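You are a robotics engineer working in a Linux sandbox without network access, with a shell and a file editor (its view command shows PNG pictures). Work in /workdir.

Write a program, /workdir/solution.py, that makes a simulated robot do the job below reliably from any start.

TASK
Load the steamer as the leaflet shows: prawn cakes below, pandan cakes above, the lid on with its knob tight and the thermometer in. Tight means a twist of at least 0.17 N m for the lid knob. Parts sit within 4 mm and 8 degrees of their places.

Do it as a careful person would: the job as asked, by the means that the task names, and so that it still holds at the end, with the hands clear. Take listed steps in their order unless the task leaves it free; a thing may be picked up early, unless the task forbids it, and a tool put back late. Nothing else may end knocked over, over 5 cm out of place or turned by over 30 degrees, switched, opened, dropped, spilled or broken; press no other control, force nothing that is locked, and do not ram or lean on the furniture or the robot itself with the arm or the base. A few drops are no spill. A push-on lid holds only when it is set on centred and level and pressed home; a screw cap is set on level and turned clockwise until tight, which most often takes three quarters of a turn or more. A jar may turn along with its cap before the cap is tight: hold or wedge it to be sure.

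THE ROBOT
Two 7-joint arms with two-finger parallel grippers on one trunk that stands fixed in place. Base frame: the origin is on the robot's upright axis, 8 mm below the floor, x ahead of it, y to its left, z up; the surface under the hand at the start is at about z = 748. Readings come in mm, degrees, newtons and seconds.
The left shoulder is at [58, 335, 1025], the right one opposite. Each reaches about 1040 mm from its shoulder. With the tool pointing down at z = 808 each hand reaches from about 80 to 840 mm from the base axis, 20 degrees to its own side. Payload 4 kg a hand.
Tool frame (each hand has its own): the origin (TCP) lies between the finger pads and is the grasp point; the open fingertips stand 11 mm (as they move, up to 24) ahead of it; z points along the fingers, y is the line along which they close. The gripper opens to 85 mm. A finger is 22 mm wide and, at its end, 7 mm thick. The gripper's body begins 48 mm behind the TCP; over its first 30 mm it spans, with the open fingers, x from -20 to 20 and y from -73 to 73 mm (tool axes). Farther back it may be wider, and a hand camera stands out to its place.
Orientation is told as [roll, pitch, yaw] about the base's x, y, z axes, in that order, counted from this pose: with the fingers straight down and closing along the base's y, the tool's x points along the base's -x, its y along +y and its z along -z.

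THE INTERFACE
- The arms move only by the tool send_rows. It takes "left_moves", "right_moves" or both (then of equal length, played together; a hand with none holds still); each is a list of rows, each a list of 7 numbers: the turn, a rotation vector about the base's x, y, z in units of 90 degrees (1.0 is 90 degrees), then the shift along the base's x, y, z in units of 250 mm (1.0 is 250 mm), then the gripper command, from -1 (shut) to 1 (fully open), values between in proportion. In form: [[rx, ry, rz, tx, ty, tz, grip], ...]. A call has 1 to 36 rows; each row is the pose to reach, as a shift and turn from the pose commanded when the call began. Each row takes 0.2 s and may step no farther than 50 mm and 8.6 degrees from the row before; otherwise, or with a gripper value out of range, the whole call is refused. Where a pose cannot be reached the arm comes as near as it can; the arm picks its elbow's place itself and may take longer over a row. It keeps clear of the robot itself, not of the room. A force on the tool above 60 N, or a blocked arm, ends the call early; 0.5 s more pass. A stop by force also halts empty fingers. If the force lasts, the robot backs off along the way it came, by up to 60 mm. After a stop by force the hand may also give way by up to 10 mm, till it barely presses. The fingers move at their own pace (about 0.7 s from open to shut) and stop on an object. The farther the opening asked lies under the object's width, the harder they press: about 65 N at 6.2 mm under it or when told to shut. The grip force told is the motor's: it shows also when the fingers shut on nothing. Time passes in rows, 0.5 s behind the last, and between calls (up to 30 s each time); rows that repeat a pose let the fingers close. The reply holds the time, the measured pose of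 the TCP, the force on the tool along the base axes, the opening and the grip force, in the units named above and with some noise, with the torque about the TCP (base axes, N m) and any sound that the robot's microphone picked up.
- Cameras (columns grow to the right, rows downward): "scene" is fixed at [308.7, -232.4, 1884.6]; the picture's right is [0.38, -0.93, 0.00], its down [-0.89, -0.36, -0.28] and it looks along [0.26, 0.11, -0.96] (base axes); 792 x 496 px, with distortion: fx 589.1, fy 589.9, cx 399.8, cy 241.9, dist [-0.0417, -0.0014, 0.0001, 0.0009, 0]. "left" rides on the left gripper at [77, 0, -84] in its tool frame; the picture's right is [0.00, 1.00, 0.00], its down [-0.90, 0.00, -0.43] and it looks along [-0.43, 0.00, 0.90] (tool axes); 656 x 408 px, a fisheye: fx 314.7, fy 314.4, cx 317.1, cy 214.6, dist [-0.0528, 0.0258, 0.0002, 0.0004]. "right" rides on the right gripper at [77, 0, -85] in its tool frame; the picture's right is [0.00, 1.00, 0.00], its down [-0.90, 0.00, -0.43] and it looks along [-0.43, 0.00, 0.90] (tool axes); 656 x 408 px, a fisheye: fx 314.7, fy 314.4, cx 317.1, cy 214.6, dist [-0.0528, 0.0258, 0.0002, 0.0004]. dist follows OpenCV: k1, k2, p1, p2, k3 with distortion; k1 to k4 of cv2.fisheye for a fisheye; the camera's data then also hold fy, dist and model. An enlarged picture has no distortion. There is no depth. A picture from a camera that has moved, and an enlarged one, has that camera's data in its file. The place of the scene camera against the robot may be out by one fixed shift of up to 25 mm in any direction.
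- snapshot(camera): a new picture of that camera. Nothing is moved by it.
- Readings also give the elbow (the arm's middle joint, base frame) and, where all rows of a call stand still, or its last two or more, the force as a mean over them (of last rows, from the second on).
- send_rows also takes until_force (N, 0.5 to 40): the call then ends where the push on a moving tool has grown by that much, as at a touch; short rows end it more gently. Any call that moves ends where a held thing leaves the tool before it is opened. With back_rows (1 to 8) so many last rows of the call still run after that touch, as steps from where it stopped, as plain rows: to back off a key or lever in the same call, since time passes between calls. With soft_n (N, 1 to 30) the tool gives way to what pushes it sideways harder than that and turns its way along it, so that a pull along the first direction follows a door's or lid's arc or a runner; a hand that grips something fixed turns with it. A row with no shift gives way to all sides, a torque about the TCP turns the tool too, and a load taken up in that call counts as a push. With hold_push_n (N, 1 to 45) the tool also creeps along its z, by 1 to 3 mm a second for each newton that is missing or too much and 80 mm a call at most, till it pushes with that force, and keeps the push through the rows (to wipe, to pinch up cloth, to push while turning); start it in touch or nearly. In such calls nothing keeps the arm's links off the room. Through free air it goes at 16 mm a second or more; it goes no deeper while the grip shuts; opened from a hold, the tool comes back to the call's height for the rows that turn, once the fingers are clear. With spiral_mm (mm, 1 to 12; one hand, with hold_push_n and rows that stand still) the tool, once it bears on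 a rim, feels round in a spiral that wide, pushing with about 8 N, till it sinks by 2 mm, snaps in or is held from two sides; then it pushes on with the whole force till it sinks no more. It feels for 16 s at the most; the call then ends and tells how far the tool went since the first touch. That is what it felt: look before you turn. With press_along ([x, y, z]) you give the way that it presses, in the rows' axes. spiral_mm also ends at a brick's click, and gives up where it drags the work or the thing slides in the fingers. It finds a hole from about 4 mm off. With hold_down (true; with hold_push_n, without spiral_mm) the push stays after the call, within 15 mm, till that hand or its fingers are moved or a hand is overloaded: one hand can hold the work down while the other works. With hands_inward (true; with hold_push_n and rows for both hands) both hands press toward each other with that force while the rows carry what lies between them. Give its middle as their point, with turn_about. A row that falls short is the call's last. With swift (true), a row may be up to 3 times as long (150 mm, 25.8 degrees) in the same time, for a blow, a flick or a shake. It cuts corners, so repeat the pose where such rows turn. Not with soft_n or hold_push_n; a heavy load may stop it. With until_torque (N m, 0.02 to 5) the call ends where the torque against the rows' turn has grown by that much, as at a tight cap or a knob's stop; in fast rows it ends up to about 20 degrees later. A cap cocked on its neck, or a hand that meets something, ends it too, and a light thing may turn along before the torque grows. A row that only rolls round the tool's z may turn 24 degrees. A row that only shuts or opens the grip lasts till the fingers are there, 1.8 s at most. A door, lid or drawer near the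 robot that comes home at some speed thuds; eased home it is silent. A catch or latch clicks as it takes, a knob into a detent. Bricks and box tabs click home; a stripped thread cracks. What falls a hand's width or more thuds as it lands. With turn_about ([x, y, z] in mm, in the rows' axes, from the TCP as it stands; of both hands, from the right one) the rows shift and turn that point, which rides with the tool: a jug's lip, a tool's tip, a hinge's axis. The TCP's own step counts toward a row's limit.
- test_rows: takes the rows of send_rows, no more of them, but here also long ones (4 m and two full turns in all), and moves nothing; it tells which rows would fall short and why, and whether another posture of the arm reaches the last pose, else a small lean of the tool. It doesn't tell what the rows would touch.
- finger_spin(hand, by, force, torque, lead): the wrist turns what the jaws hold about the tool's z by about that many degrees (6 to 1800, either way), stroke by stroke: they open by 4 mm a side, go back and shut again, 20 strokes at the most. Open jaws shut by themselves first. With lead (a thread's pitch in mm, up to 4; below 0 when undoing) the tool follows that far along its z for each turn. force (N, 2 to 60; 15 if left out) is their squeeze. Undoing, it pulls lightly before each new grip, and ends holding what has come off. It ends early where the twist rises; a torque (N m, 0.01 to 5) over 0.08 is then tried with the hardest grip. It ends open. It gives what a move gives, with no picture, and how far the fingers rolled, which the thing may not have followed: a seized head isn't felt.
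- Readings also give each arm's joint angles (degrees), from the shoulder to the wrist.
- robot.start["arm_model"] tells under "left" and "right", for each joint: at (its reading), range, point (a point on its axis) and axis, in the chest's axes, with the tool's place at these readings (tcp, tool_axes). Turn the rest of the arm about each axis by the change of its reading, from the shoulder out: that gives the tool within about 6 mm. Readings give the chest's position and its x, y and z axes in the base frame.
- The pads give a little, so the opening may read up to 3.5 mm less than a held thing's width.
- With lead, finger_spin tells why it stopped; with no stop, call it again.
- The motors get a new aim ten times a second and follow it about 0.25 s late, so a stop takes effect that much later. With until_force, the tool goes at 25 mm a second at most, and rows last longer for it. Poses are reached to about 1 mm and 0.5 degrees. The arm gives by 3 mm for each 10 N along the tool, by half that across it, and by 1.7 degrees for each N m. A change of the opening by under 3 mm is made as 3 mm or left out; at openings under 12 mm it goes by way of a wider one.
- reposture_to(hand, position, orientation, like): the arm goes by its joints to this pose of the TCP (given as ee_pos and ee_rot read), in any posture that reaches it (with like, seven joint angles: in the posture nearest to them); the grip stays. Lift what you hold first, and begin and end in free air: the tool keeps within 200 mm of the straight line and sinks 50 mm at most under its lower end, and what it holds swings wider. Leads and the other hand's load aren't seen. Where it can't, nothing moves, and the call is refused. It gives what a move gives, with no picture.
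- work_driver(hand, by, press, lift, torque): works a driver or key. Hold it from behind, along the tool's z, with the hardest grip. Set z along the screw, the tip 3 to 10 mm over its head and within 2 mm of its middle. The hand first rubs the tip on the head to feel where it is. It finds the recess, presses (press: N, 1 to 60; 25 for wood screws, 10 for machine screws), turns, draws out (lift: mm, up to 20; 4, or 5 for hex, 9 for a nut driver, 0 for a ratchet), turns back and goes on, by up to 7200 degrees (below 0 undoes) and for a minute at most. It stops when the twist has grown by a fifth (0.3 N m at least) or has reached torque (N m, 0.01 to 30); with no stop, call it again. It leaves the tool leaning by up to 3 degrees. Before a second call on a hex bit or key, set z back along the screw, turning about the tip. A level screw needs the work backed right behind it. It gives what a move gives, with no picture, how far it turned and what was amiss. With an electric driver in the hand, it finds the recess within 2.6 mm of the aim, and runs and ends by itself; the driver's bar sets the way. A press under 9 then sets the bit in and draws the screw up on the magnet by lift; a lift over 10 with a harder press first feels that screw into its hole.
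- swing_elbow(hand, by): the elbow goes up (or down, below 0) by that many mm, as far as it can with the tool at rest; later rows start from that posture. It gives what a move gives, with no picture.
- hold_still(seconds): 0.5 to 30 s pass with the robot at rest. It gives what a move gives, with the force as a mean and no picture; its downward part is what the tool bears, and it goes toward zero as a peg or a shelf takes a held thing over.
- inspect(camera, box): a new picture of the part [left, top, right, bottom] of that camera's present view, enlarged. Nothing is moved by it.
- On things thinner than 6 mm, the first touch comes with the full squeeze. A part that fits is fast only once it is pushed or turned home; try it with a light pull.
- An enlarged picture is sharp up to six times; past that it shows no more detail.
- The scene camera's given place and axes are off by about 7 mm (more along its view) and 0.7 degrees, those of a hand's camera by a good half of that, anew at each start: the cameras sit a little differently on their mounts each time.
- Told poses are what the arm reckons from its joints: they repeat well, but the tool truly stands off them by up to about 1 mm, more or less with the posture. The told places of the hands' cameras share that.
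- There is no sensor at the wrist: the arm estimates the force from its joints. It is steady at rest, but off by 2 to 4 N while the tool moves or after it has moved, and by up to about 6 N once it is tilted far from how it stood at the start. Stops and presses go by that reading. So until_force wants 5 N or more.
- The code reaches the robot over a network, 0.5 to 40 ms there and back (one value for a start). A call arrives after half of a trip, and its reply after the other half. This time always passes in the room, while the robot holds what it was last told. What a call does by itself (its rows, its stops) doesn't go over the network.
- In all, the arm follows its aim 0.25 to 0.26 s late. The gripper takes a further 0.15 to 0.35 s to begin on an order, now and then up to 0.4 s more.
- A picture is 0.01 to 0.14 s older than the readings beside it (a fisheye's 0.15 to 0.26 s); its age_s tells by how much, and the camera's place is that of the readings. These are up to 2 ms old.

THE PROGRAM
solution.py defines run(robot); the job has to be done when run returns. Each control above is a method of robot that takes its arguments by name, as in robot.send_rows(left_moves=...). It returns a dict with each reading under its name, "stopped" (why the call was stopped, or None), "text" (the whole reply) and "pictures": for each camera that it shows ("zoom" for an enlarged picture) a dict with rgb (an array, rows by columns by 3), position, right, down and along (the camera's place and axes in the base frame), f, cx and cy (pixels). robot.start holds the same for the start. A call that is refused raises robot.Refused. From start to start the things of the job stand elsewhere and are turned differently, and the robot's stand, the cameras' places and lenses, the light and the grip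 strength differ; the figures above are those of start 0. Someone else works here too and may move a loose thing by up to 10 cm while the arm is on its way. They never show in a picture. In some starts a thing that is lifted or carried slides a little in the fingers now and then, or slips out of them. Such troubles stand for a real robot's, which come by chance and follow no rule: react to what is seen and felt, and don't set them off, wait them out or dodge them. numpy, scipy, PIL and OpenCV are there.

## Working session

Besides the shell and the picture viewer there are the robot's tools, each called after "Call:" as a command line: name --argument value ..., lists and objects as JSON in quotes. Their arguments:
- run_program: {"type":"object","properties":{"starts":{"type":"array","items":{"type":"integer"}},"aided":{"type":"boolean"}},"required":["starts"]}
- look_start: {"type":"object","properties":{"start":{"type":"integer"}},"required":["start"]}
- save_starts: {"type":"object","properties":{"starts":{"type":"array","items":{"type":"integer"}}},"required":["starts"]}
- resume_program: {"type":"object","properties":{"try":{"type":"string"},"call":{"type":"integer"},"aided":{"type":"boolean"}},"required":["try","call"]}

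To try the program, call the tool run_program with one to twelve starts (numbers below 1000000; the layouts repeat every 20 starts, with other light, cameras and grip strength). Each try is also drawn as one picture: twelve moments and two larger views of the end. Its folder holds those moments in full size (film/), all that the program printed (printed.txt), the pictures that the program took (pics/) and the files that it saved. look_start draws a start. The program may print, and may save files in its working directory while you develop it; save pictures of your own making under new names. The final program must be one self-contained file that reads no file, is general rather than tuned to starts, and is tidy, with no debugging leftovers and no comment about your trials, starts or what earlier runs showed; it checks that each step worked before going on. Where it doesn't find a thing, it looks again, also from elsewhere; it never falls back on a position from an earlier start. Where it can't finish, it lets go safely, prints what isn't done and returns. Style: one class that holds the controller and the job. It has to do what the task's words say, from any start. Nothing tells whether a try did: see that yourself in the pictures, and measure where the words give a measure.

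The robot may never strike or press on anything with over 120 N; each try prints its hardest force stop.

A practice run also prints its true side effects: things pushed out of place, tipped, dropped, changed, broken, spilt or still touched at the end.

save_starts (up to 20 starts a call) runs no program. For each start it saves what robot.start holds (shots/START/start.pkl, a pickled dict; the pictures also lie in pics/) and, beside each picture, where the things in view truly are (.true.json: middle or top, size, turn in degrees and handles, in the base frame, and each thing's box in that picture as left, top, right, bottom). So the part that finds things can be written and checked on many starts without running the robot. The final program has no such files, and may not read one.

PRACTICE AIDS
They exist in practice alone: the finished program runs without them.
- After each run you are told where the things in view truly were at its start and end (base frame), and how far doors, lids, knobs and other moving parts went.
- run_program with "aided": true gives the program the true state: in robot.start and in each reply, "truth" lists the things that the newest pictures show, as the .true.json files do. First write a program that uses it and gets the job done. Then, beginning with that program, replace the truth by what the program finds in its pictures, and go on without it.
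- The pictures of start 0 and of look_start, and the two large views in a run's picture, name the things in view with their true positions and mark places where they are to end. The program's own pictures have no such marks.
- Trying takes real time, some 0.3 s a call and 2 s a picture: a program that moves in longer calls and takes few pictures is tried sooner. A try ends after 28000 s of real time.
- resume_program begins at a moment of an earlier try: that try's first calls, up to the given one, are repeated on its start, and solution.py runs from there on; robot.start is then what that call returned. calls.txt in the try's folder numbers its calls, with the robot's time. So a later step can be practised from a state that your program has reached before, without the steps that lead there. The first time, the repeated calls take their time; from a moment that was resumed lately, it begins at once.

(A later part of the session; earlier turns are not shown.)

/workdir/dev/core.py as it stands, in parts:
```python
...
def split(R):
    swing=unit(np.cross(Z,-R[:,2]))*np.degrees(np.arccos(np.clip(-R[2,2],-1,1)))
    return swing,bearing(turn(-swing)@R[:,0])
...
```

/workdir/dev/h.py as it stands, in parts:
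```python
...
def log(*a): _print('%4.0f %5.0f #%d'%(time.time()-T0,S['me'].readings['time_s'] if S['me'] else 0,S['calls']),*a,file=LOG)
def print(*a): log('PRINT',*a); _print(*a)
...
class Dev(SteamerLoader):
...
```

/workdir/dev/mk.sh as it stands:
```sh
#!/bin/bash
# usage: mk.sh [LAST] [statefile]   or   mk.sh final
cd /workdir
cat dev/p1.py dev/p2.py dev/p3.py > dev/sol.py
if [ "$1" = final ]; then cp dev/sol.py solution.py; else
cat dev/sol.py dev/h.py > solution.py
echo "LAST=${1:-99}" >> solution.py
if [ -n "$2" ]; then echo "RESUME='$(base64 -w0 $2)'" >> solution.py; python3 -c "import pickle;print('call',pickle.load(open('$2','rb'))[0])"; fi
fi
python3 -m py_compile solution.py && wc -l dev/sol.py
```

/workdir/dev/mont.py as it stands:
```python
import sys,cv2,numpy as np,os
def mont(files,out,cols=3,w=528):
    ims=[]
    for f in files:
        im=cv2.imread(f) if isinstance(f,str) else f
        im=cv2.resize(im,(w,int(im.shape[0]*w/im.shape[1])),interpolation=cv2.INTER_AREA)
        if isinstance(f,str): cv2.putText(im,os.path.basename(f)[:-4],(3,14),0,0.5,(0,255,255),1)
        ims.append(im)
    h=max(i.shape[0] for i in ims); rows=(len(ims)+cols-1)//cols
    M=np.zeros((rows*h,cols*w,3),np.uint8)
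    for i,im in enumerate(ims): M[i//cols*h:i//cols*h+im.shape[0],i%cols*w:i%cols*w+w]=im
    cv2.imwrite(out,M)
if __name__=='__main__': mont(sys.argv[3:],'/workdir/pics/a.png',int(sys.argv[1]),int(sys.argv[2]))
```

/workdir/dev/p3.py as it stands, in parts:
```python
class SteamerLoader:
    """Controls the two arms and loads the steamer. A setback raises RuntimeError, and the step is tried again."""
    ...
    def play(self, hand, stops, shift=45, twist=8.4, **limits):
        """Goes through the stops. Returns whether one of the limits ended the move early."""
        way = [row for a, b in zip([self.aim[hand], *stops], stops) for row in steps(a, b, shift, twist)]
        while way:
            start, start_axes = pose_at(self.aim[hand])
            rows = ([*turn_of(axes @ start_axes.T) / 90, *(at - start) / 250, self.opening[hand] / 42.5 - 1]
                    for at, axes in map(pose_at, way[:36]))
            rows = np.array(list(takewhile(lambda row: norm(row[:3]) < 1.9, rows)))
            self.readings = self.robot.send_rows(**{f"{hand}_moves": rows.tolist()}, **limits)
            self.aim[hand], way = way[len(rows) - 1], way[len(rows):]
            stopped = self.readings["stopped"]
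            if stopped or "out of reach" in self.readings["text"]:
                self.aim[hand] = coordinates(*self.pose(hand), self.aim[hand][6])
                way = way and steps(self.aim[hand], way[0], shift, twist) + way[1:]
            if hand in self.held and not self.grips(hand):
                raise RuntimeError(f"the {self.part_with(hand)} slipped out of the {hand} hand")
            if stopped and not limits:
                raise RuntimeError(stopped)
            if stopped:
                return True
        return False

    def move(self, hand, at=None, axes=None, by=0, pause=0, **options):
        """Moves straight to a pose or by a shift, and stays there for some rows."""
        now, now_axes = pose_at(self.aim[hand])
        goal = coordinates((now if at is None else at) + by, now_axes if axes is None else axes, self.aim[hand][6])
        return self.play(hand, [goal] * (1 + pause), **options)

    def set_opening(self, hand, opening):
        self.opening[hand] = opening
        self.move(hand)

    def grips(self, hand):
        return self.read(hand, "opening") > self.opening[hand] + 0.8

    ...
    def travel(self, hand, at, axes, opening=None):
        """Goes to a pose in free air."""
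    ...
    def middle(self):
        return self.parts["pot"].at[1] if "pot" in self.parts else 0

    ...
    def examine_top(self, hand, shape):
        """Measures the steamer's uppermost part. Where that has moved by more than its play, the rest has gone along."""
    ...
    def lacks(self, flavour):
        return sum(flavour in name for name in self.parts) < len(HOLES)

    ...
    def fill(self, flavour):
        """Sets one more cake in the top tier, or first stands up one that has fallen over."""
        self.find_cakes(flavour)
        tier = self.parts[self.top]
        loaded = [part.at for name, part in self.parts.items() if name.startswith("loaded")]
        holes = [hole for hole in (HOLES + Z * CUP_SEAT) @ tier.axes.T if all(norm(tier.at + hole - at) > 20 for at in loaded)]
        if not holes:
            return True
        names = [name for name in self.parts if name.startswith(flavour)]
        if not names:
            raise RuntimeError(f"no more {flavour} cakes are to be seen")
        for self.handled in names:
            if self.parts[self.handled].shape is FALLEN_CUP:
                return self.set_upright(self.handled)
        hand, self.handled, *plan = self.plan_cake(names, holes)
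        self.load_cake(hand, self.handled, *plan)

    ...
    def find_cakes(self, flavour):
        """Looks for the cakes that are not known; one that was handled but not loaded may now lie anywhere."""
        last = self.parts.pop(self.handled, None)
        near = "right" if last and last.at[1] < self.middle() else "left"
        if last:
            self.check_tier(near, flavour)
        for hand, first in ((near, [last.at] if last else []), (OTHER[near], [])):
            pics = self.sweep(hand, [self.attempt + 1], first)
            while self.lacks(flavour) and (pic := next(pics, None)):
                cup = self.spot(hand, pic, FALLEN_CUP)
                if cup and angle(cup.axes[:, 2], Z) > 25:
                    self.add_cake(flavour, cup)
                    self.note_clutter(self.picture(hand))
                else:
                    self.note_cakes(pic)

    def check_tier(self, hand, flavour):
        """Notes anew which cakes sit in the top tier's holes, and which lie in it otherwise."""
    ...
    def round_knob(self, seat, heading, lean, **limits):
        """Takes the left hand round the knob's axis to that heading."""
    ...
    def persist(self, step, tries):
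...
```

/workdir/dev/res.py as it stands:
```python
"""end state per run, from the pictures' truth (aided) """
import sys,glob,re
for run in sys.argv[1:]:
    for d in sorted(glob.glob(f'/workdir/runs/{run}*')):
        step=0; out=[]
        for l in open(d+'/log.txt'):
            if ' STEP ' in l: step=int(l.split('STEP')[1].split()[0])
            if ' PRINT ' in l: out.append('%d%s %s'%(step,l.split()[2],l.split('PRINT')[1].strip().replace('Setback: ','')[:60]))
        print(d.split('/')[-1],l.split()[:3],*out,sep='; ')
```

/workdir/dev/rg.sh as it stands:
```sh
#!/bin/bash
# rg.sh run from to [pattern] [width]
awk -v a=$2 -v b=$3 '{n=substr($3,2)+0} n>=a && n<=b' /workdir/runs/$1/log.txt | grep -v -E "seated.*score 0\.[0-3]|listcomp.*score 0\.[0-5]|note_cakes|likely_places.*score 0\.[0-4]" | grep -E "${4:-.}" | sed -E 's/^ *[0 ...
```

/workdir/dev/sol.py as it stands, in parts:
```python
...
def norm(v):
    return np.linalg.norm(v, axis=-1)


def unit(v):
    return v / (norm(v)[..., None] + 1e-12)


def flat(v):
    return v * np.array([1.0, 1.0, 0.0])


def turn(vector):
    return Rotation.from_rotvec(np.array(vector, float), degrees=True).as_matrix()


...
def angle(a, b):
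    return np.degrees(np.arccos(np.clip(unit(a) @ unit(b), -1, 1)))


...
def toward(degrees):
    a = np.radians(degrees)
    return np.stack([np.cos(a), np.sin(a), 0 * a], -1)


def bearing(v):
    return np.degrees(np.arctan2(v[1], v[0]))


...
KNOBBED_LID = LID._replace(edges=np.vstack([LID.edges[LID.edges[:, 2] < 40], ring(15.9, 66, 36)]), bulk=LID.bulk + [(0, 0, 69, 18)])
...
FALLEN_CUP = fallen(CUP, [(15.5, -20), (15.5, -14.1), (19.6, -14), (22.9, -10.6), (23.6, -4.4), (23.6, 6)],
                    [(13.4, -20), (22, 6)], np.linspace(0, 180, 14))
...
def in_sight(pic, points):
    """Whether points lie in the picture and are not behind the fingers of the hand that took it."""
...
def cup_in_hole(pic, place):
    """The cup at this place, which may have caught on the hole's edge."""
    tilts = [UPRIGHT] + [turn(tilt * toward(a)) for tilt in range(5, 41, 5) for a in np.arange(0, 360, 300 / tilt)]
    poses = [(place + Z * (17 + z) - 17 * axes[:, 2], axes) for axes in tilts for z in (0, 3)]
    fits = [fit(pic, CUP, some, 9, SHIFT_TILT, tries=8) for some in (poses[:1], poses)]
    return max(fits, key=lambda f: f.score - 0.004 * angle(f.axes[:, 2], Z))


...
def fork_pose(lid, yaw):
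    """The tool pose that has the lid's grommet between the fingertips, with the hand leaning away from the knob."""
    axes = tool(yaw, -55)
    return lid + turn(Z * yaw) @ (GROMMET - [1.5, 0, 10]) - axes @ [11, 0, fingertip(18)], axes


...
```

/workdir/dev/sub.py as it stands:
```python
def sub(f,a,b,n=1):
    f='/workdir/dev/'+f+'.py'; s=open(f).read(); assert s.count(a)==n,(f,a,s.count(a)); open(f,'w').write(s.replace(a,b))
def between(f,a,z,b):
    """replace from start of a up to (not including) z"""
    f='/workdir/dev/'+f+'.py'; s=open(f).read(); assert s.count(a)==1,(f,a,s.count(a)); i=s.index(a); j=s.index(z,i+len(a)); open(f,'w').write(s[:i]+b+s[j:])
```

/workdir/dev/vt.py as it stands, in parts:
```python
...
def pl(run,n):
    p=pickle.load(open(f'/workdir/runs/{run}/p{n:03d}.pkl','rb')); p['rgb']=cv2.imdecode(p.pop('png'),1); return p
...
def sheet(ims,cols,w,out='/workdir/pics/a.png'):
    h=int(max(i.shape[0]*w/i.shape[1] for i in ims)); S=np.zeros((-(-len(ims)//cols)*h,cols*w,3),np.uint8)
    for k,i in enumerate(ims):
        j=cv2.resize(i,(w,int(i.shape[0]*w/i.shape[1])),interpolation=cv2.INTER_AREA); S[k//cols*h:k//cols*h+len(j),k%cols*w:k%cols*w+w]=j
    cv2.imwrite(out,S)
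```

```bash
cd /workdir && python3 dev/res.py 053_start414 053_start418 053_start435; F() { grep -v "PIC\|TRACE" | sed -E 's/^ *[0-9]+ +[0-9]+ //; s/ +/ /g; s/\[ /[/g; s/ \]/]/g' | cut -c1-$1; }; grep -B9 -A3 "PRINT.*passed its limit" runs/053_start414/log.txt | F 165; echo; grep -B6 -A5 "PRINT.*held thing" runs/053_start418/log.txt | F 165; echo; awk '/STEP 6/,/STEP 7/' runs/053_start435/log.txt | grep -E "cup_in_hole.*score 0\.[5-9]|PRINT" | F 100
```

```text
053_start414; ['1198', '745', '#429']; 9#347 stopped in row 2 (left hand): the force on the tool passed i; 12#429 The steamer is loaded.
053_start418; ['1331', '876', '#474']; 7#273 stopped in row 3 (right hand): the held thing left the tool;; 12#474 The steamer is loaded.
053_start435; ['1254', '808', '#442']; 6#176 the fingers did not close on the pandan cake 1; 12#442 The steamer is loaded.
#339 l round_knob<turn_by_feel [576.3 99.8 946.9] h68 l0 e [-0.4 -0.6 -0.3] 0.7 F [0.7 -0.7 -0.6] M-0.06 o 34.3 63.8 j [55 55 74 70 -51 89 -58] GIVE [0.6 0.7] 2.5 S1
#340 l round_knob<turn_by_feel [576.8 100.8 946.7] h64 l0 e [-0.2 0.2 -0.5] 0.6 F [-0.2 -1. 0.4] M-0.05 o 34.3 64.5 j [55 54 74 70 -51 89 -54] GIVE [0.6 0.7] 2.6 S14
#341 l round_knob<turn_by_feel [576.9 99.6 946.9] h60 l0 e [-0. -0.5 -0.3] 0.5 F [-0.1 -0.3 -0.1] M0.15 o 34.3 63.9 j [55 54 73 70 -50 88 -51] GIVE [0.6 0.7] 2.7 S14
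#342 l round_knob<turn_by_feel [576.6 99.9 946.6] h56 l0 e [-0.2 -0.5 -0.6] 0.5 F [-1.5 0.1 -0.6] M0.05 o 34.3 64.1 j [55 53 72 70 -49 88 -47] GIVE [0.6 0.7] 2.5 S14
#343 l round_knob<turn_by_feel [576.7 100.1 946.6] h52 l0 e [-0.2 -0.4 -0.6] 0.4 F [-0.7 0.7 0.2] M0.00 o 34.3 64.2 j [55 54 72 70 -50 88 -43] GIVE [0.4 0.8] 2.3 S14
#344 l round_knob<turn_by_feel [576.8 100.1 946.5] h48 l0 e [-0. -0.4 -0.6] 0.5 F [0.7 0.5 0.3] M0.01 o 34.3 64.0 j [55 53 71 70 -49 88 -39] GIVE [0.4 0.7] 1.6 S1424
#345 l round_knob<turn_by_feel [577.1 100.1 946.5] h44 l0 e [0.3 -0.4 -0.6] 0.4 F [0. 0.1 0.5] M0.06 o 34.3 64.6 j [54 53 70 70 -48 87 -36] GIVE [0.2 0.7] 1.4 S1428
#346 l round_knob<turn_by_feel [577.1 100.3 946.5] h40 l0 e [0.6 -0.2 -0.6] 0.4 F [1.2 0.8 -0.7] M0.15 o 34.3 63.9 j [54 52 69 70 -47 87 -32] GIVE [-0.3 0.5] -0.1 S1
#347 l round_knob<turn_by_feel [577.5 98.9 947.1] h37 l1 e [1.3 -1.4 -0.] 1.2 F [-2.5 -0.3 -0.3] M-0.22 o 34.3 63.9 j [54 52 69 70 -47 86 -30] stopped in row 2 (left
#347 PRINT Setback: stopped in row 2 (left hand): the force on the tool passed its limit at 60 N (the readings are from after the stop); the commanded pose is now th
#348 l move<set_opening [578. 99.4 947.9] h37 l1 e [0.5 0.5 0.8] 0.1 F [-0.1 -0.3 1.2] M-0.23 o 42.5 0.1 j [54 52 69 70 -47 86 -30] 
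#349 l move<let_go [578. 99.9 978.1] h37 l1 e [0.5 1. 1.] 0.0 F [-1. 0.1 -2.2] M-0.31 o 42.5 0.0 j [54 50 69 67 -45 89 -32] 

#269 fit grasp steamer lid [354.3 -461. 745.9] yaw -90.7 tilt 0.0 score 0.80
#270 r move<grasp [353.9 -460.9 824.5] h24 l0 e [-0.4 0.1 0.4] 0.2 F [-1.6 -0.7 0.3] M-0.16 o 45.2 0.0 j [-33 24 -11 127 9 29 39] 
#271 r move<grasp [354.5 -461.2 794.3] h24 l0 e [0.2 -0.2 0.2] 0.2 F [-2.6 -0.6 0.7] M0.09 o 45.2 0.2 j [-31 29 -9 129 11 23 37] 
#272 r move<set_opening [354. -461.1 794.2] h24 l0 e [-0.3 -0.1 0.1] 0.2 F [-2.1 -0.1 0.2] M0.13 o 22.1 47.8 j [-31 29 -9 129 11 23 37] 
#273 r move<grasp [354.2 -461.3 818.3] h24 l0 e [-0.1 -0.3 0.2] 0.2 F [-3.1 -1.8 -0.6] M-0.04 o 5.4 45.8 j [-33 26 -11 127 10 28 39] stopped in row 3 (right hand): t
#273 PRINT Setback: stopped in row 3 (right hand): the held thing left the tool; the commanded pose is now the measured one
#274 l move<set_opening [519.8 282.5 986.1] h0 l0 e [-0.2 -0.4 0.2] 0.5 F [0.8 -0.9 -0.2] M0.00 o 62.6 0.0 j [24 25 27 88 -12 70 5] 
#275 l move<let_go [519.6 282.5 1016.4] h0 l0 e [-0.4 -0.4 0.5] 0.4 F [-0.7 -0.4 -1.7] M-0.13 o 62.9 0.1 j [24 23 28 85 -11 75 4] 
#276 r travel<set_down [354.2 -461. 823.8] h24 l0 e [0.2 0.1 -0.4] 0.1 F [-1.4 0.4 -2.1] M0.02 o 5.4 46.5 j [-33 25 -11 127 9 29 39] 

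#170 fit cup_in_hole cake [559.5 -91. 847.7] yaw -0.0 tilt 0.1 score 0.79
#170 fit cup_in_hole cake [559.5 -91. 847.7] yaw -0.0 tilt 0.1 score 0.79
#176 PRINT Setback: the fingers did not close on the pandan cake 1
#185 fit cup_in_hole cake [558.9 -91.4 848.5] yaw -0.0 tilt 0.4 score 0.92
#185 fit cup_in_hole cake [558.9 -91.4 848.5] yaw -0.1 tilt 0.4 score 0.92
#185 fit cup_in_hole cake [558.9 -91.4 848.5] yaw -0.0 tilt 0.4 score 0.92
#185 fit cup_in_hole cake [558.9 -91.4 848.5] yaw -0.1 tilt 0.4 score 0.92
#210 fit cup_in_hole cake [618.4 -68.3 848.1] yaw -0.0 tilt 0.1 score 0.85
#210 fit cup_in_hole cake [618.4 -68.3 848.1] yaw -0.0 tilt 0.1 score 0.85
#224 fit cup_in_hole cake [520.2 -44. 847.6] yaw -0.0 tilt 0.1 score 0.82
#224 fit cup_in_hole cake [520.2 -44. 847.6] yaw 0.0 tilt 0.1 score 0.82
#238 fit cup_in_hole cake [552.3 8.4 847.9] yaw 0.0 tilt 0.4 score 0.91
#238 fit cup_in_hole cake [552.3 8.4 847.9] yaw 0.0 tilt 0.4 score 0.91
#253 fit cup_in_hole cake [612. -4.7 847.8] yaw 0.0 tilt 0.2 score 0.82
#253 fit cup_in_hole cake [612. -4.7 847.8] yaw -0.0 tilt 0.2 score 0.82
```

```bash
cd /workdir && F() { grep -v "PIC\|TRACE" | sed -E 's/^ *[0-9]+ +[0-9]+ //; s/ +/ /g; s/\[ /[/g; s/ \]/]/g; s/ j \[[^]]*\]//; s/round_knob<//; s/steamer //; s/stopped in row.*/STOP/' | cut -c1-$1; }; awk '/STEP 7/,/STEP 12/' runs/053_start435/log.txt | grep -E "STEP|look_closely steamer|steady_top|<seat|straighten|hold_lid|in_fingers" | F 125; echo; grep turn_by_feel runs/053_start435/log.txt | tail -7 | F 150
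```

```text
#253 STEP 7 stack
#255 locate look_closely tier [572. -39.9 840.3] yaw 58.1 tilt 0.3 score 0.73
#259 locate look_closely lid [547. -466.8 734.1] yaw -92.0 tilt 1.2 score 0.88
#267 fit in_fingers lid [571.3 -39.1 904.8] yaw -85.9 tilt 0.8 score 0.77
#267 fit in_fingers lid [571.3 -39.1 904.8] yaw -85.9 tilt 0.8 score 0.77
#268 r move<seat [572.4 -40. 938.] h52 l1 e [0. 0.9 -0.2] 0.3 F [-0.9 -1.8 -3.2] M0.11 o 21.4 98.2 
#269 r move<seat [572.2 -40.1 926.9] h52 l0 e [-0.2 0.8 2.7] 0.4 F [-1.6 -2.1 -1.4] M0.16 o 21.4 97.4 STOP
#273 locate look_closely lid [571.8 -40.1 878.9] yaw -76.2 tilt 0.3 score 0.80
#281 fit in_fingers lid [572.5 -40.5 905.] yaw -85.7 tilt 0.7 score 0.74
#281 fit in_fingers lid [572.5 -40.5 905.] yaw -85.7 tilt 0.7 score 0.74
#282 r move<seat [571. -42.5 937.6] h29 l1 e [-0.3 -0.9 -0.5] 0.4 F [-0.4 -1.2 -2.9] M0.13 o 21.4 97.6 
#283 r move<seat [571.1 -40.8 927.1] h29 l2 e [-0.2 0.8 3.] 0.2 F [0.2 -2.7 -1.5] M0.03 o 21.4 98.0 STOP
#287 locate look_closely lid [571.4 -40.3 878.8] yaw -82.7 tilt 1.5 score 0.83
#287 STEP 8 set_knob
#306 fit in_fingers lid knob [571.5 -39. 948.6] yaw 24.0 tilt 0.7 score 0.78
#306 fit in_fingers lid knob [571.7 -39. 954.5] yaw 24.1 tilt 12.1 score 0.86
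#307 fit steady_top lid [571.5 -40.1 878.6] yaw -82.7 tilt 0.0 score 0.69
#308 r move<seat [568.2 -41.1 968.4] h24 l11 e [-0.2 0.8 -0.4] 0.2 F [-1.1 -2.3 0.3] M0.17 o 33.9 29.6 
#309 r move<seat [568.5 -41.2 955.6] h24 l11 e [0.1 0.7 0.8] 0.2 F [-1. -2. 1.8] M0.06 o 33.9 29.6 
#313 STEP 9 tighten
#315 locate look_closely lid [571. -39.6 879.2] yaw -83.4 tilt 0.2 score 0.84
#323 r travel<hold_lid [578.5 -105.7 948.3] h-83 l55 e [-0.1 0.6 0.4] 0.3 F [-0.1 -1.3 -0.4] M0.35 o 23.8 0.0 
#324 r move<hold_lid [578.8 -105.7 926.1] h-83 l55 e [0.2 0.6 0.2] 0.4 F [0.2 -2. 1.1] M0.40 o 23.8 0.1 
#326 r move<hold_lid [579.5 -106.4 927.8] h-83 l55 e [-0.2 0.3 -1.1] 0.3 F [-1.2 -2.2 -2.7] M0.20 o 16.0 97.3 
#393 STEP 10 straighten_lid
#398 locate look_closely lid [572.4 -39.1 879.2] yaw -87.2 tilt 0.1 score 0.85
#398 STEP 11 insert_gauge
#422 locate look_closely lid [571.8 -38.8 878.9] yaw -86.1 tilt 0.6 score 0.84
#435 fit in_fingers thermometer [575.7 -94.9 964.1] yaw 107.8 tilt 0.5 score 0.78
#435 fit in_fingers thermometer [575.6 -94.8 964.] yaw 107.8 tilt 0.6 score 0.78
#436 r move<seat [580. -107.7 956.2] h108 l75 e [-0.1 -0.1 -0.3] 0.6 F [1.3 -2.4 0.1] M0.50 o 33.1 33.5 
#437 r move<seat [579.7 -107.5 922.9] h108 l75 e [-0.4 0.1 2.4] 0.7 F [-0.7 -3. 5.5] M0.33 o 33.1 33.2 
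#441 STEP 12 stand_back

#381 l turn_by_feel [572.7 -40.2 950.9] h30 l0 e [1.6 0.3 -0.6] 0.4 F [4.7 0.6 -1.2] M-0.02 o 33.9 92.6 GIVE [-0.9 0.4] -2.6 S1430
#382 l turn_by_feel [572.4 -39.9 951.] h27 l0 e [1.7 0.4 -0.5] 0.4 F [4.9 0.1 -1.3] M-0.11 o 33.9 92.8 GIVE [-1.2 0.7] -2.9 S1433
#383 l turn_by_feel [572.3 -39.1 951.2] h25 l0 e [1.7 1.1 -0.3] 0.5 F [5.3 -0.8 -0.5] M0.07 o 33.9 92.9 GIVE [-1.3 1.5] -3.2 S1436
#384 l turn_by_feel [572.4 -39.6 951.] h22 l0 e [1.9 1.1 -0.5] 0.6 F [5. 0.6 -0.3] M0.02 o 33.9 92.7 GIVE [-1.1 1.] -3.0 S1439
#385 l turn_by_feel [573.4 -39.3 950.7] h19 l0 e [3.1 1.6 -0.8] 1.0 F [6.7 1.3 0.2] M0.10 o 33.9 93.1 GIVE [-2. 1.5] -5.2 S1442
#386 l turn_by_feel [573.4 -39. 950.8] h17 l0 e [3.9 2.2 -0.7] 1.5 F [9.3 1.1 0.3] M0.27 o 33.9 92.8 GIVE [-3.1 2.1] -7.5 S1445
#387 l turn_by_feel [573.3 -39.5 950.8] h22 l0 e [1.1 0.3 -0.7] 0.4 F [5.1 0.2 0.3] M0.08 o 33.9 92.9 GIVE [-0.9 1.1] -4.4 S1447
```

```bash
cd /workdir/dev && cat > v_.py <<'E'
from vt import *
r='053_start435'
for l in open(f'/workdir/runs/{r}/log.txt'):
    if ' PIC ' in l and 238<=int(l.split()[2][1:])<=272:
        n=int(l.split('PIC')[1].split()[0]); p=pl(r,n); pl_=np.array([553,8.5,847.8])
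        if in_sight(p,pl_[None]+Z*26).all():
            c=cup_in_hole(p,pl_); print(l.split()[2:],c.at,'%.1f %.2f'%(angle(c.axes[:,2],Z),c.score))
E
python3 v_.py
```

```text
['#238', 'PIC', '78', 'left', 'load_cake'] [552.33   8.38 847.86] 0.4 0.91
['#255', 'PIC', '83', 'right', 'look_closely'] [554.74   7.74 850.73] 4.4 0.91
['#267', 'PIC', '87', 'right', 'regard'] [547.17  -0.91 849.3 ] 5.0 0.30
```

```bash
cd /workdir && dev/rg.sh 053_start435 233 254 . 140 | grep -v PIC | sed -E 's/ j \[[^]]*\]?//'; cd dev; cat > v_.py <<'E'
from vt import *
r='053_start435'
sheet([pl(r,n)['rgb'][...,::-1] for n in (78,81,82,83)],4,380)
E
python3 v_.py
```

```text
#233 fit steady_top tier [572.1 -40.7 840.6] yaw 58.2 tilt 0.0 score 0.69
#234 l move<seat [552.5 8.2 898.1] h-68 l0 e [0 0.3 0.5] 0.2 F [1.6 0.8 0.2] M-0.04 o 47.6 14.6 
#235 l move<seat [553 8 883.1] h-68 l0 e [0.5 0.1 1.5] 0.2 F [1.1 0.6 3] M-0.30 o 47.6 14.7 
#236 l move<set_opening [552.7 7.8 881.4] h-68 l0 e [0.2 -0.1 -0.2] 0.1 F [0.9 0.7 -0.4] M-0.25 o 54.2 0.0 
#237 l move<release [552.5 8.1 917.7] h-68 l0 e [0 0.2 0.1] 0.1 F [0 -0.3 -3.2] M-0.41 o 54.2 0.1 
#238 fit steady_top tier [571.5 -40.7 840.6] yaw 58.2 tilt 0.0 score 0.64
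#238 fit cup_in_hole cake [552.3 8.4 847.9] yaw 0.0 tilt 0.4 score 0.91
#238 fit cup_in_hole cake [552.3 8.4 847.9] yaw 0.0 tilt 0.4 score 0.91
#239 l travel<park [520.6 365.3 974.8] h0 l0 e [0.6 0.4 0.2] 0.2 F [0 -0.6 -0.7] M-0.38 o 54.2 0.0 
#240 r travel<grasp [419.9 -177.7 818] h12 l0 e [-0.5 0.3 -0.1] 0.4 F [-0.7 -2.4 -1.4] M0.03 o 62.4 0.1 
#241 fit grasp cake [421.1 -177.2 734.6] yaw 0.1 tilt 0.0 score 0.87
#242 r move<grasp [421 -177.1 800.2] h12 l0 e [-0.1 0.1 0.1] 0.4 F [-0.1 -2.4 1.2] M0.24 o 62.4 0.1 
#243 r move<grasp [420.8 -176.7 770.4] h12 l0 e [-0.3 0.5 0.3] 0.4 F [-0.5 -2.5 -0.4] M-0.01 o 62.4 0.1 
#244 r move<set_opening [420.8 -176.5 770.4] h12 l0 e [-0.3 0.7 0.3] 0.2 F [-0.8 -2.7 0.6] M-0.03 o 47.6 12.3 
#245 r move<grasp [421 -176.5 794.3] h12 l0 e [-0.1 0.7 0.2] 0.2 F [0.5 -1.4 -0.8] M-0.01 o 47.6 12.5 
#246 r travel<load_cake [612.4 -5.3 937.4] h40 l0 e [-0.5 0.9 -0.2] 0.2 F [-0.5 -1.7 -1.4] M0.22 o 47.6 12.3 
#247 fit in_fingers cake [612.2 -5.3 901.6] yaw 28.1 tilt 0.3 score 0.81
#247 fit in_fingers cake [611.8 -5.5 901.3] yaw 28.1 tilt 0.1 score 0.81
#248 fit steady_top tier [572.1 -39.9 840.6] yaw 58.2 tilt 0.0 score 0.41
#249 r move<seat [612.6 -5.1 897.7] h40 l0 e [-0.4 0.5 -0.1] 0.3 F [-0.4 -1.1 -0.8] M0.20 o 47.6 12.3 
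#250 r move<seat [612.7 -5 883.2] h40 l0 e [-0.3 0.6 1.4] 0.3 F [-0.4 -1.6 3.1] M0.18 o 47.6 12.2 
#251 r move<set_opening [612.4 -5.2 881.1] h40 l0 e [-0.6 0.4 -0.7] 0.1 F [-1.1 -1.6 -0.6] M0.17 o 54.2 0.0 
#252 r move<release [612.6 -5.3 918] h40 l0 e [-0.4 0.3 0.2] 0.2 F [0.1 -1.6 -1.3] M0.09 o 54.2 0.1 
#253 fit steady_top tier [572.1 -40 840.6] yaw 58.2 tilt 0.0 score 0.51
#253 fit cup_in_hole cake [612 -4.7 847.8] yaw 0.0 tilt 0.2 score 0.82
#253 fit cup_in_hole cake [612 -4.7 847.8] yaw -0.0 tilt 0.2 score 0.82
#253 STEP 7 stack
#254 r travel<look_down [544.2 -56 1014.6] h30 l25 e [-0.4 0.3 -0.3] 0.3 F [-1 -1.3 -1] M0.12 o 85.0 0.0 
```

View /workdir/pics/a.png

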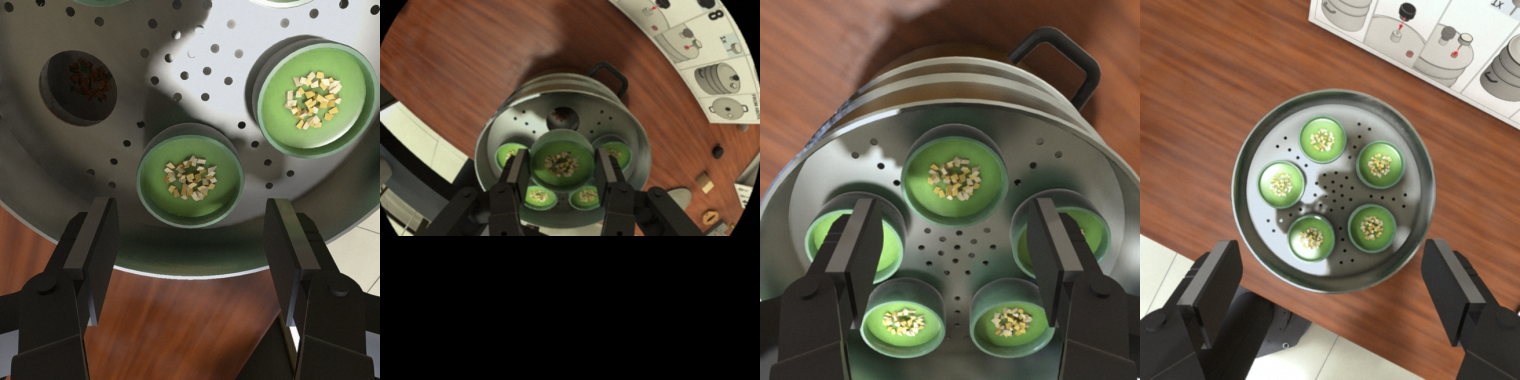

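```bash
cd /workdir/dev && cat > v_.py <<'E'
from vt import *
r='053_start435'; ims=[]
for n in (78,81,82,83):
    p=pl(r,n)
    for q in ([553,8.5,847.8],[618.4,-68.3,847.8]):
        c=cup_in_hole(p,np.array(q)); print(n,c.at,c.axes[:,2],'%.1f %.2f'%(angle(c.axes[:,2],Z),c.score))
E
python3 v_.py
cat > /workdir/solution.py <<'E'
import numpy as np
def run(robot):
    def show(tag):
        T=robot.snapshot(camera='right')['truth']+robot.snapshot(camera='left')['truth']
        print(tag,sorted({(tuple(t['centre']),t['tilt']) for t in T if t['centre'][2]>850 and 'cake' in t['name']}))
    show('now')
E
```

```text
78 [552.33   8.38 847.86] [ 0.   -0.01  1.  ] 0.4 0.91
78 [618.4 -68.3 847.8] [0. 0. 1.] 0.0 0.00
81 [556.21   9.99 845.29] [-0.09 -0.04  1.  ] 5.4 0.53
81 [611.02 -71.32 841.5 ] [ 0.26 -0.07  0.96] 15.6 0.61
82 [553.25   9.09 848.1 ] [0.01 0.   1.  ] 0.5 0.84
82 [618.66 -66.35 848.03] [ 0.   -0.01  1.  ] 0.5 0.83
83 [554.74   7.74 850.73] [-0.07  0.03  1.  ] 4.4 0.91
83 [618.12 -67.35 849.19] [-0.01  0.02  1.  ] 1.3 0.82
```

Call:
resume_program --try "053_start435" --call 249 --aided true

```text
start 435: the program ran to its end; ended at 465 s after 2 calls; force stops 0; side effects: steam pandan is still touched; picture: runs/054_start435/film.png
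truly, at the start (base frame, mm): steamer pot middle [573.0, -40.0, 772.0], turned -85.0 degrees; steamer tier middle [665.0, 233.0, 757.0], turned -88.0 degrees; prawn rice cake middle [432.0, 111.0, 747.0], turned -170.0 degrees; prawn rice cake middle [397.0, 307.0, 747.0], turned 26.0 degrees; prawn rice cake middle [430.0, 388.0, 747.0], turned 154.0 degrees; prawn rice cake middle [664.0, 419.0, 747.0], turned -28.0 degrees; prawn rice cake middle [584.0, 384.0, 747.0], turned -108.0 degrees; steamer tier middle [673.0, -256.0, 757.0], turned -88.0 degrees; pandan rice cake middle [518.0, 208.0, 747.0], turned -68.0 degrees; pandan rice cake middle [508.0, 287.0, 747.0], turned -102.0 degrees; pandan rice cake middle [509.0, 123.0, 747.0], turned -169.0 degrees; pandan rice cake middle [519.0, -192.0, 747.0], turned -76.0 degrees; pandan rice cake middle [444.0, -230.0, 747.0], turned -29.0 degrees; steamer lid middle [547.0, -467.0, 760.0], turned -92.0 degrees; thermometer middle [880.0, -406.0, 750.0], turned -156.0 degrees; lid knob middle [773.0, -410.0, 746.0], turned -102.0 degrees
truly, at the end (base frame, mm): steamer pot middle [573.0, -40.0, 772.0], turned -85.0 degrees; steamer tier middle [573.0, -40.0, 825.0], turned -85.0 degrees; prawn rice cake middle [614.0, -4.0, 822.0], turned -118.0 degrees; steamer tier middle [573.0, -40.0, 863.0], turned -86.0 degrees; pandan rice cake middle [521.0, -44.0, 860.0], turned -52.0 degrees; pandan rice cake middle [553.0, 8.0, 860.0], turned -158.0 degrees; pandan rice cake middle [619.0, -68.0, 860.0], turned -177.0 degrees; pandan rice cake middle [612.0, -6.0, 874.0], turned -48.0 degrees; pandan rice cake middle [560.0, -92.0, 860.0], turned 36.0 degrees; steamer lid middle [547.0, -467.0, 760.0], turned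 -92.0 degrees; thermometer middle [880.0, -406.0, 750.0], turned -156.0 degrees; lid knob middle [773.0, -410.0, 746.0], turned -102.0 degrees; steamer leaflet middle [880.0, -89.0, 867.0], turned -88.0 degrees
now [((521.0, -44.0, 860.0), 0), ((553.0, 8.0, 860.0), 0), ((560.0, -92.0, 860.0), 0), ((612.0, -6.0, 874.0), 0), ((619.0, -68.0, 860.0), 0)]
```

Call:
resume_program --try "053_start435" --call 313 --aided true

```text
start 435: the program ran to its end; ended at 563 s after 2 calls; force stops 0; side effects: none; picture: runs/055_start435/film.png
truly, at the start (base frame, mm): steamer pot middle [573.0, -40.0, 772.0], turned -85.0 degrees; steamer tier middle [665.0, 233.0, 757.0], turned -88.0 degrees; prawn rice cake middle [432.0, 111.0, 747.0], turned -170.0 degrees; prawn rice cake middle [397.0, 307.0, 747.0], turned 26.0 degrees; prawn rice cake middle [430.0, 388.0, 747.0], turned 154.0 degrees; prawn rice cake middle [664.0, 419.0, 747.0], turned -28.0 degrees; prawn rice cake middle [584.0, 384.0, 747.0], turned -108.0 degrees; steamer tier middle [673.0, -256.0, 757.0], turned -88.0 degrees; pandan rice cake middle [518.0, 208.0, 747.0], turned -68.0 degrees; pandan rice cake middle [508.0, 287.0, 747.0], turned -102.0 degrees; pandan rice cake middle [509.0, 123.0, 747.0], turned -169.0 degrees; pandan rice cake middle [519.0, -192.0, 747.0], turned -76.0 degrees; pandan rice cake middle [444.0, -230.0, 747.0], turned -29.0 degrees; steamer lid middle [547.0, -467.0, 760.0], turned -92.0 degrees; thermometer middle [880.0, -406.0, 750.0], turned -156.0 degrees; lid knob middle [773.0, -410.0, 746.0], turned -102.0 degrees
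truly, at the end (base frame, mm): steamer pot middle [573.0, -40.0, 772.0], turned -85.0 degrees; steamer tier middle [573.0, -40.0, 825.0], turned -85.0 degrees; steamer tier middle [572.0, -40.0, 863.0], turned -86.0 degrees; steamer lid middle [571.0, -40.0, 904.0], turned -83.0 degrees; thermometer middle [880.0, -406.0, 750.0], turned -156.0 degrees; lid knob middle [571.0, -40.0, 934.0], turned -78.0 degrees; steamer leaflet middle [880.0, -89.0, 867.0], turned -88.0 degrees
now [((521.0, -44.0, 860.0), 0), ((553.0, 8.0, 860.0), 0), ((560.0, -92.0, 860.0), 0), ((612.0, -6.0, 860.0), 0), ((619.0, -68.0, 860.0), 0)]
```

Call:
resume_program --try "053_start435" --call 380 --aided true

```text
start 435: the program ran to its end; ended at 681 s after 2 calls; force stops 0; side effects: steam lid is still touched; steam knob is still touched; picture: runs/056_start435/film.png
truly, at the start (base frame, mm): steamer pot middle [573.0, -40.0, 772.0], turned -85.0 degrees; steamer tier middle [665.0, 233.0, 757.0], turned -88.0 degrees; prawn rice cake middle [432.0, 111.0, 747.0], turned -170.0 degrees; prawn rice cake middle [397.0, 307.0, 747.0], turned 26.0 degrees; prawn rice cake middle [430.0, 388.0, 747.0], turned 154.0 degrees; prawn rice cake middle [664.0, 419.0, 747.0], turned -28.0 degrees; prawn rice cake middle [584.0, 384.0, 747.0], turned -108.0 degrees; steamer tier middle [673.0, -256.0, 757.0], turned -88.0 degrees; pandan rice cake middle [518.0, 208.0, 747.0], turned -68.0 degrees; pandan rice cake middle [508.0, 287.0, 747.0], turned -102.0 degrees; pandan rice cake middle [509.0, 123.0, 747.0], turned -169.0 degrees; pandan rice cake middle [519.0, -192.0, 747.0], turned -76.0 degrees; pandan rice cake middle [444.0, -230.0, 747.0],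 turned -29.0 degrees; steamer lid middle [547.0, -467.0, 760.0], turned -92.0 degrees; thermometer middle [880.0, -406.0, 750.0], turned -156.0 degrees; lid knob middle [773.0, -410.0, 746.0], turned -102.0 degrees
truly, at the end (base frame, mm): steamer pot middle [573.0, -41.0, 772.0], turned -85.0 degrees; steamer tier middle [572.0, -40.0, 825.0], turned -85.0 degrees; steamer tier middle [573.0, -40.0, 863.0], turned -86.0 degrees; steamer lid middle [572.0, -41.0, 905.0], turned -85.0 degrees; thermometer middle [880.0, -406.0, 750.0], turned -156.0 degrees; lid knob middle [572.0, -40.0, 931.0], turned -69.0 degrees; steamer leaflet middle [880.0, -89.0, 867.0], turned -88.0 degrees; thermometer rest middle [694.0, -470.0, 756.0], turned -88.0 degrees
now []
```

```bash
cd /workdir && dev/rg.sh 053_start435 319 393 "knob_offset lid|stroke|hold_lid|set_opening|tighten" 230 | grep -v " l move<set_opening.*o 4[34]\| l round_knob<tighten.*o 4[34]" | sed -E 's/ j \[[^]]*\]?//; s/round_knob<//; s/move<//; s/ l0 / /' | cut -c1-125 | tail -32
```

```text
#319 fit knob_offset lid knob [569.7 -40.7 923.1] yaw 0.0 tilt 0.0 score 0.75
#322 fit knob_offset lid knob [572.5 -38.2 923.1] yaw 0.0 tilt 0.0 score 0.54
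#323 r travel<hold_lid [578.5 -105.7 948.3] h-83 l55 e [-0.1 0.6 0.4] 0.3 F [-0.1 -1.3 -0.4] M0.35 o 23.8 0.0 
#324 r hold_lid [578.8 -105.7 926.1] h-83 l55 e [0.2 0.6 0.2] 0.4 F [0.2 -2 1.1] M0.40 o 23.8 0.1 
#325 r set_opening [578.8 -105.8 926.2] h-83 l55 e [0.2 0.5 0.3] 0.3 F [0.1 -1.9 1.3] M0.37 o 16.0 97.8 
#326 r hold_lid [579.5 -106.4 927.8] h-83 l55 e [-0.2 0.3 -1.1] 0.3 F [-1.2 -2.2 -2.7] M0.20 o 16.0 97.3 
#327 l tighten [572.6 -39.4 955.5] h64 e [0.4 0.4 -0.5] 0.2 F [0.9 0.2 1.4] M0.03 o 48.4 0.0 GIVE [-0.1 0.4] -1.1 S0
#328 l set_opening [573.2 -39.8 956.1] h64 e [1 0 0.1] 0.3 F [1.6 0 0.9] M-0.18 o 34.7 38.1 
#330 l stroke [573.4 -40.1 955.6] h-136 e [1.2 -0.3 0.1] 0.5 F [0.3 0.1 0.5] M-0.14 o 34.7 37.9 GIVE [0.2 1] 0.4 S0
#334 l set_opening [573.2 -39.9 955.4] h64 e [1 -0.1 -0] 0.2 F [1.4 0.4 -1] M-0.18 o 33.9 27.9 
#336 l stroke [573.2 -39.8 955.3] h-136 e [1 0 0.4] 0.5 F [0.9 -1.2 -0.7] M-0.16 o 33.9 27.7 GIVE [-0.3 1] -1.2 S200
#340 l set_opening [573.2 -39.7 954.8] h64 e [1 0.1 -0.1] 0.3 F [0.8 0.5 -0.5] M-0.29 o 34.7 38.4 
#342 l stroke [573.2 -39.4 954.8] h-136 e [1 0.4 0.4] 0.6 F [0.3 -1.2 -1] M-0.24 o 34.7 38.3 GIVE [-0.2 1] -1.2 S400
#346 l set_opening [573.1 -39.4 954.7] h64 e [0.9 0.4 0.4] 0.2 F [2.8 0 0.4] M-0.34 o 34.7 32.0 
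#348 l stroke [573.5 -40.1 954.2] h-136 e [1.3 -0.3 0.4] 0.4 F [1.6 -0.4 2.9] M-0.10 o 34.7 31.7 GIVE [0.1 0.7] -0.1 S600
#352 l set_opening [572.9 -39.8 953.9] h64 e [0.7 0 0.1] 0.1 F [2.5 -0.9 -0.9] M-0.30 o 34.7 35.5 
#354 l stroke [573.2 -40 953.4] h-136 e [1 -0.2 0.1] 0.6 F [2 0.5 0.3] M-0.35 o 34.7 35.7 GIVE [-0.3 0.5] -0.7 S800
#358 l set_opening [573.3 -39.4 953.6] h64 e [1.1 0.4 0.4] 0.3 F [2.6 1 0.3] M-0.23 o 34.7 34.5 
#360 l stroke [573.2 -39.3 953] h-136 e [1 0.5 0.3] 0.7 F [1.2 -1.3 1.3] M-0.30 o 34.7 34.2 GIVE [-0.1 1.1] 0.9 S1000
#364 l set_opening [573.2 -39.5 952.7] h64 e [1 0.3 0] 0.5 F [2.2 0.2 -0.6] M-0.14 o 34.7 32.7 
#366 l stroke [573.1 -39.5 952.5] h-136 e [0.9 0.3 0.3] 0.4 F [2.1 -1.7 0.3] M-0.12 o 34.7 32.2 GIVE [-0 1.4] 0.3 S1200
#370 l set_opening [573.3 -39.1 951.7] h64 e [1.1 0.7 -0.4] 0.4 F [2.7 -1 -0.9] M-0.12 o 33.9 32.5 
#371 l set_opening [573.3 -39.3 951.7] h64 e [1.1 0.5 -0.4] 0.4 F [3.5 -0.9 -0.9] M-0.20 o 33.9 92.3 
#372 r set_opening [579.7 -106.2 929.3] h-83 l55 e [-0 0.5 0.4] 0.2 F [0.5 -2.2 -0.4] M0.38 o 18.7 0.0 
#388 r set_opening [579.8 -106.3 929.1] h-83 l55 e [0.1 0.4 0.2] 0.2 F [-0.7 -2.4 -1] M0.11 o 35.9 0.0 
#389 l tighten [572.8 -38.9 950.9] h21 e [0.6 0.9 -1.1] 0.1 F [2.4 0.9 -0.4] M-0.06 o 33.9 93.2 GIVE [-0 0.4] -0.6 S1442
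#390 l tighten [572.8 -39 950.4] h21 e [0.6 0.8 0.4] 0.4 F [2.4 1 -0.4] M-0.07 o 33.9 93.0 
#392 l tighten [572.7 -39.3 969.8] h21 e [0.5 0.5 -0.2] 0.1 F [2 0.1 -1.9] M-0.54 o 44.5 0.0 
#393 r tighten [579.4 -106.7 948.9] h-83 l55 e [-0.3 -0 0] 0.1 F [1.3 -0.8 -0.8] M0.35 o 35.9 0.2 
```

```bash
cd /workdir && cat dev/x2.py dev/x3.py; ls runs | cut -d_ -f1 | uniq -c | awk '$1>2{printf "%s:%s ",$2,$1}'; echo; for r in $(ls runs | cut -d_ -f1 | uniq -c | awk '$1>2 && $2>"02"{print $2}'); do d=$(ls -d runs/${r}_* | head -1); echo $r hold_lid=$(grep -c "def hold_lid" $d/solution.py) step9=$(grep -l "STEP 9 tighten" runs/${r}_*/log.txt 2>/dev/null | wc -l) spikes=$(cat runs/${r}_*/printed.txt | grep -c "passed its limit"); done; cat runs/05[23]*/log.txt | grep -o -i -E "(sound|thud|click|crack)[^']*" | cut -c1-60 | sort | uniq -c | sort -rn | head
```

```text
Dev.fill=lambda s,f: True
_play=Dev.play
def play(s,h,stops,*a,**k):
    try: return _play(s,h,stops,*a,**k)
    finally:
        if S.get('step') in (9,10) and h=='left' and s.opening[h]==30:
            s.robot.snapshot(camera='right'); T=S['truth']
            T={(t['name'],round(t['centre'][2]/9)):t for t in T}.values()
            log('TRUTH',' | '.join('%d %d %d %d'%(*t['centre'],t['yaw']) for t in sorted(T,key=lambda t:t['centre'][2]) if t['name'] in('steamer pot','steamer tier','steamer lid','lid knob')),'S%.0f'%s.screwed,h[0],s.opening[h],sys._getframe(2).f_code.co_name)
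Dev.play=play

_play=Dev.play
def play(s,h,stops,*a,**k):
    try: return _play(s,h,stops,*a,**k)
    finally:
        if S.get('step') in (9,10) and h=='left':
            s.robot.snapshot(camera='left'); T=S['truth']
            T={(t['name'],tuple(t['centre'])):t for t in T}.values()
            log('TRUTH',' | '.join('%d %d %d %d t%d'%(*t['centre'],t['yaw'],t['tilt']) for t in sorted(T,key=lambda t:t['centre'][2]) if t['name'] in('steamer pot','steamer tier','steamer lid','lid knob')),[t['tilt'] for t in T if 'cake' in t['name']],'S%.0f'%s.screwed,s.opening[h])
Dev.play=play
014:6 019:4 020:6 021:4 022:4 023:8 024:6 025:8 026:8 035:12 043:8 047:8 052:12 053:12 
020 hold_lid=1 step9=4 spikes=3
021 hold_lid=1 step9=4 spikes=0
022 hold_lid=1 step9=4 spikes=0
023 hold_lid=0 step9=8 spikes=2
024 hold_lid=0 step9=6 spikes=1
025 hold_lid=0 step9=8 spikes=0
026 hold_lid=0 step9=7 spikes=0
035 hold_lid=0 step9=12 spikes=0
043 hold_lid=1 step9=5 spikes=0
047 hold_lid=1 step9=0 spikes=0
052 hold_lid=1 step9=12 spikes=0
053 hold_lid=1 step9=12 spikes=1
```

```bash
cd /workdir/dev && cat > ed.py <<'E'
from sub import *
sub('p3','''            stopped = self.readings["stopped"]
''','''            stopped = self.readings["stopped"] or ""
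''')
sub('p3','''            if hand in self.held and not self.grips(hand):''','''            if hand in self.held and ("left the tool" in stopped or not self.grips(hand)):''')
sub('p3','''        if not holes:
            return True
''','''        if not holes:
            self.check_tier("right", flavour)
            return all(part.shape is not FALLEN_CUP for part in self.parts.values())
''')
sub('p3','''        near = "right" if last and last.at[1] < self.middle() else "left"
        if last:
''','''        near = "right" if (last.at[1] < self.middle() if last else self.attempt % 2) else "left"
        if last or self.attempt and self.lacks(flavour):
''')
E
python3 ed.py && cat > x5.py <<'E'

V={'v':0,'kind':'R'}
def hold_lid(self,lid):
    yaw=bearing(lid.axes[:,0]); at,axes=fork_pose(lid.at,yaw)
    self.travel("right", at + Z * 22, axes, 24)
    if self.move("right", at, shift=4, until_force=8) and self.aim["right"][2] > at[2] + 3: raise RuntimeError("met grommet")
    self.set_opening("right", 0)
    shift = flat(self.parts["upper tier"].at - lid.at); shift = unit(shift) * min(norm(shift), 2) * (norm(shift) < 5)
    lift,tilt,up=[(3,0,2),(4.5,1.0,3.2)][V['v']]
    self.move("right", at+shift+Z*lift, turn(tilt*toward(yaw+90))@axes, shift=1.5)
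    state(self,'held')
    return shift + Z * up
Dev.hold_lid=hold_lid
_stroke=Dev.stroke
def stroke(s,seat,end,lean):
    h=s.aim['left'][6]
    if V['kind']=='F':
        s.round_knob(seat,end,lean,until_torque=0.7)
        if s.screwed<500: return False
        s.set_opening('left',44); s.set_opening('left',30); s.round_knob(seat,h,lean,until_torque=0.7); V['n']+=1
        return V['n']==3
    if V['kind']=='T' and not V['n']:
        V['n']=1; s.set_opening('left',44); s.round_knob(seat,h-60,lean); s.set_opening('left',0); s.round_knob(seat,h,lean); s.screwed=1385; return False
    return _stroke(s,seat,end,lean)
Dev.stroke=stroke
def state(s,tag):
    if tag=='held': s.robot.snapshot(camera='left')
    else: s.examine_top('right',KNOBBED_LID)
    log('STATE',repr((tag,V['kind'],V['v'],[(t['name'][:12],*t['centre'],t['yaw'],t['tilt'],*t['foot_top_z']) for t in S['truth'] if abs(t['centre'][0]-s.parts['pot'].at[0])<70 and abs(t['centre'][1]-s.parts['pot'].at[1])<70])))
    T=[t for t in S['truth'] if t['name']=='steamer tier']; L=[t for t in S['truth'] if t['name']=='steamer lid']
    if tag!='held' and len(T)==2 and L:
        u=s.parts['upper tier']; s.parts['upper tier']=u._replace(at=flat(s.parts['lid'].at+np.subtract(max(T,key=lambda t:t['centre'][2])['centre'],L[0]['centre']))+Z*u.at[2])
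_tighten=Dev.tighten
def tighten(s):
    k0=np.random.default_rng().integers(2); state(s,'start')
    for k,kind in enumerate('F'*8+'R'+'T'*9):
        V.update(v=int(k+k0)%2,kind=kind,n=0)
        SteamerLoader.persist(s,partial(_tighten,s),1); state(s,'after')
        if kind!='F': SteamerLoader.persist(s,s.straighten_lid,3); state(s,'straight')
    return True
Dev.tighten=tighten
E
./mk.sh 10 && cat x5.py >> ../solution.py && python3 -m py_compile ../solution.py
```

```text
1449 dev/sol.py
```

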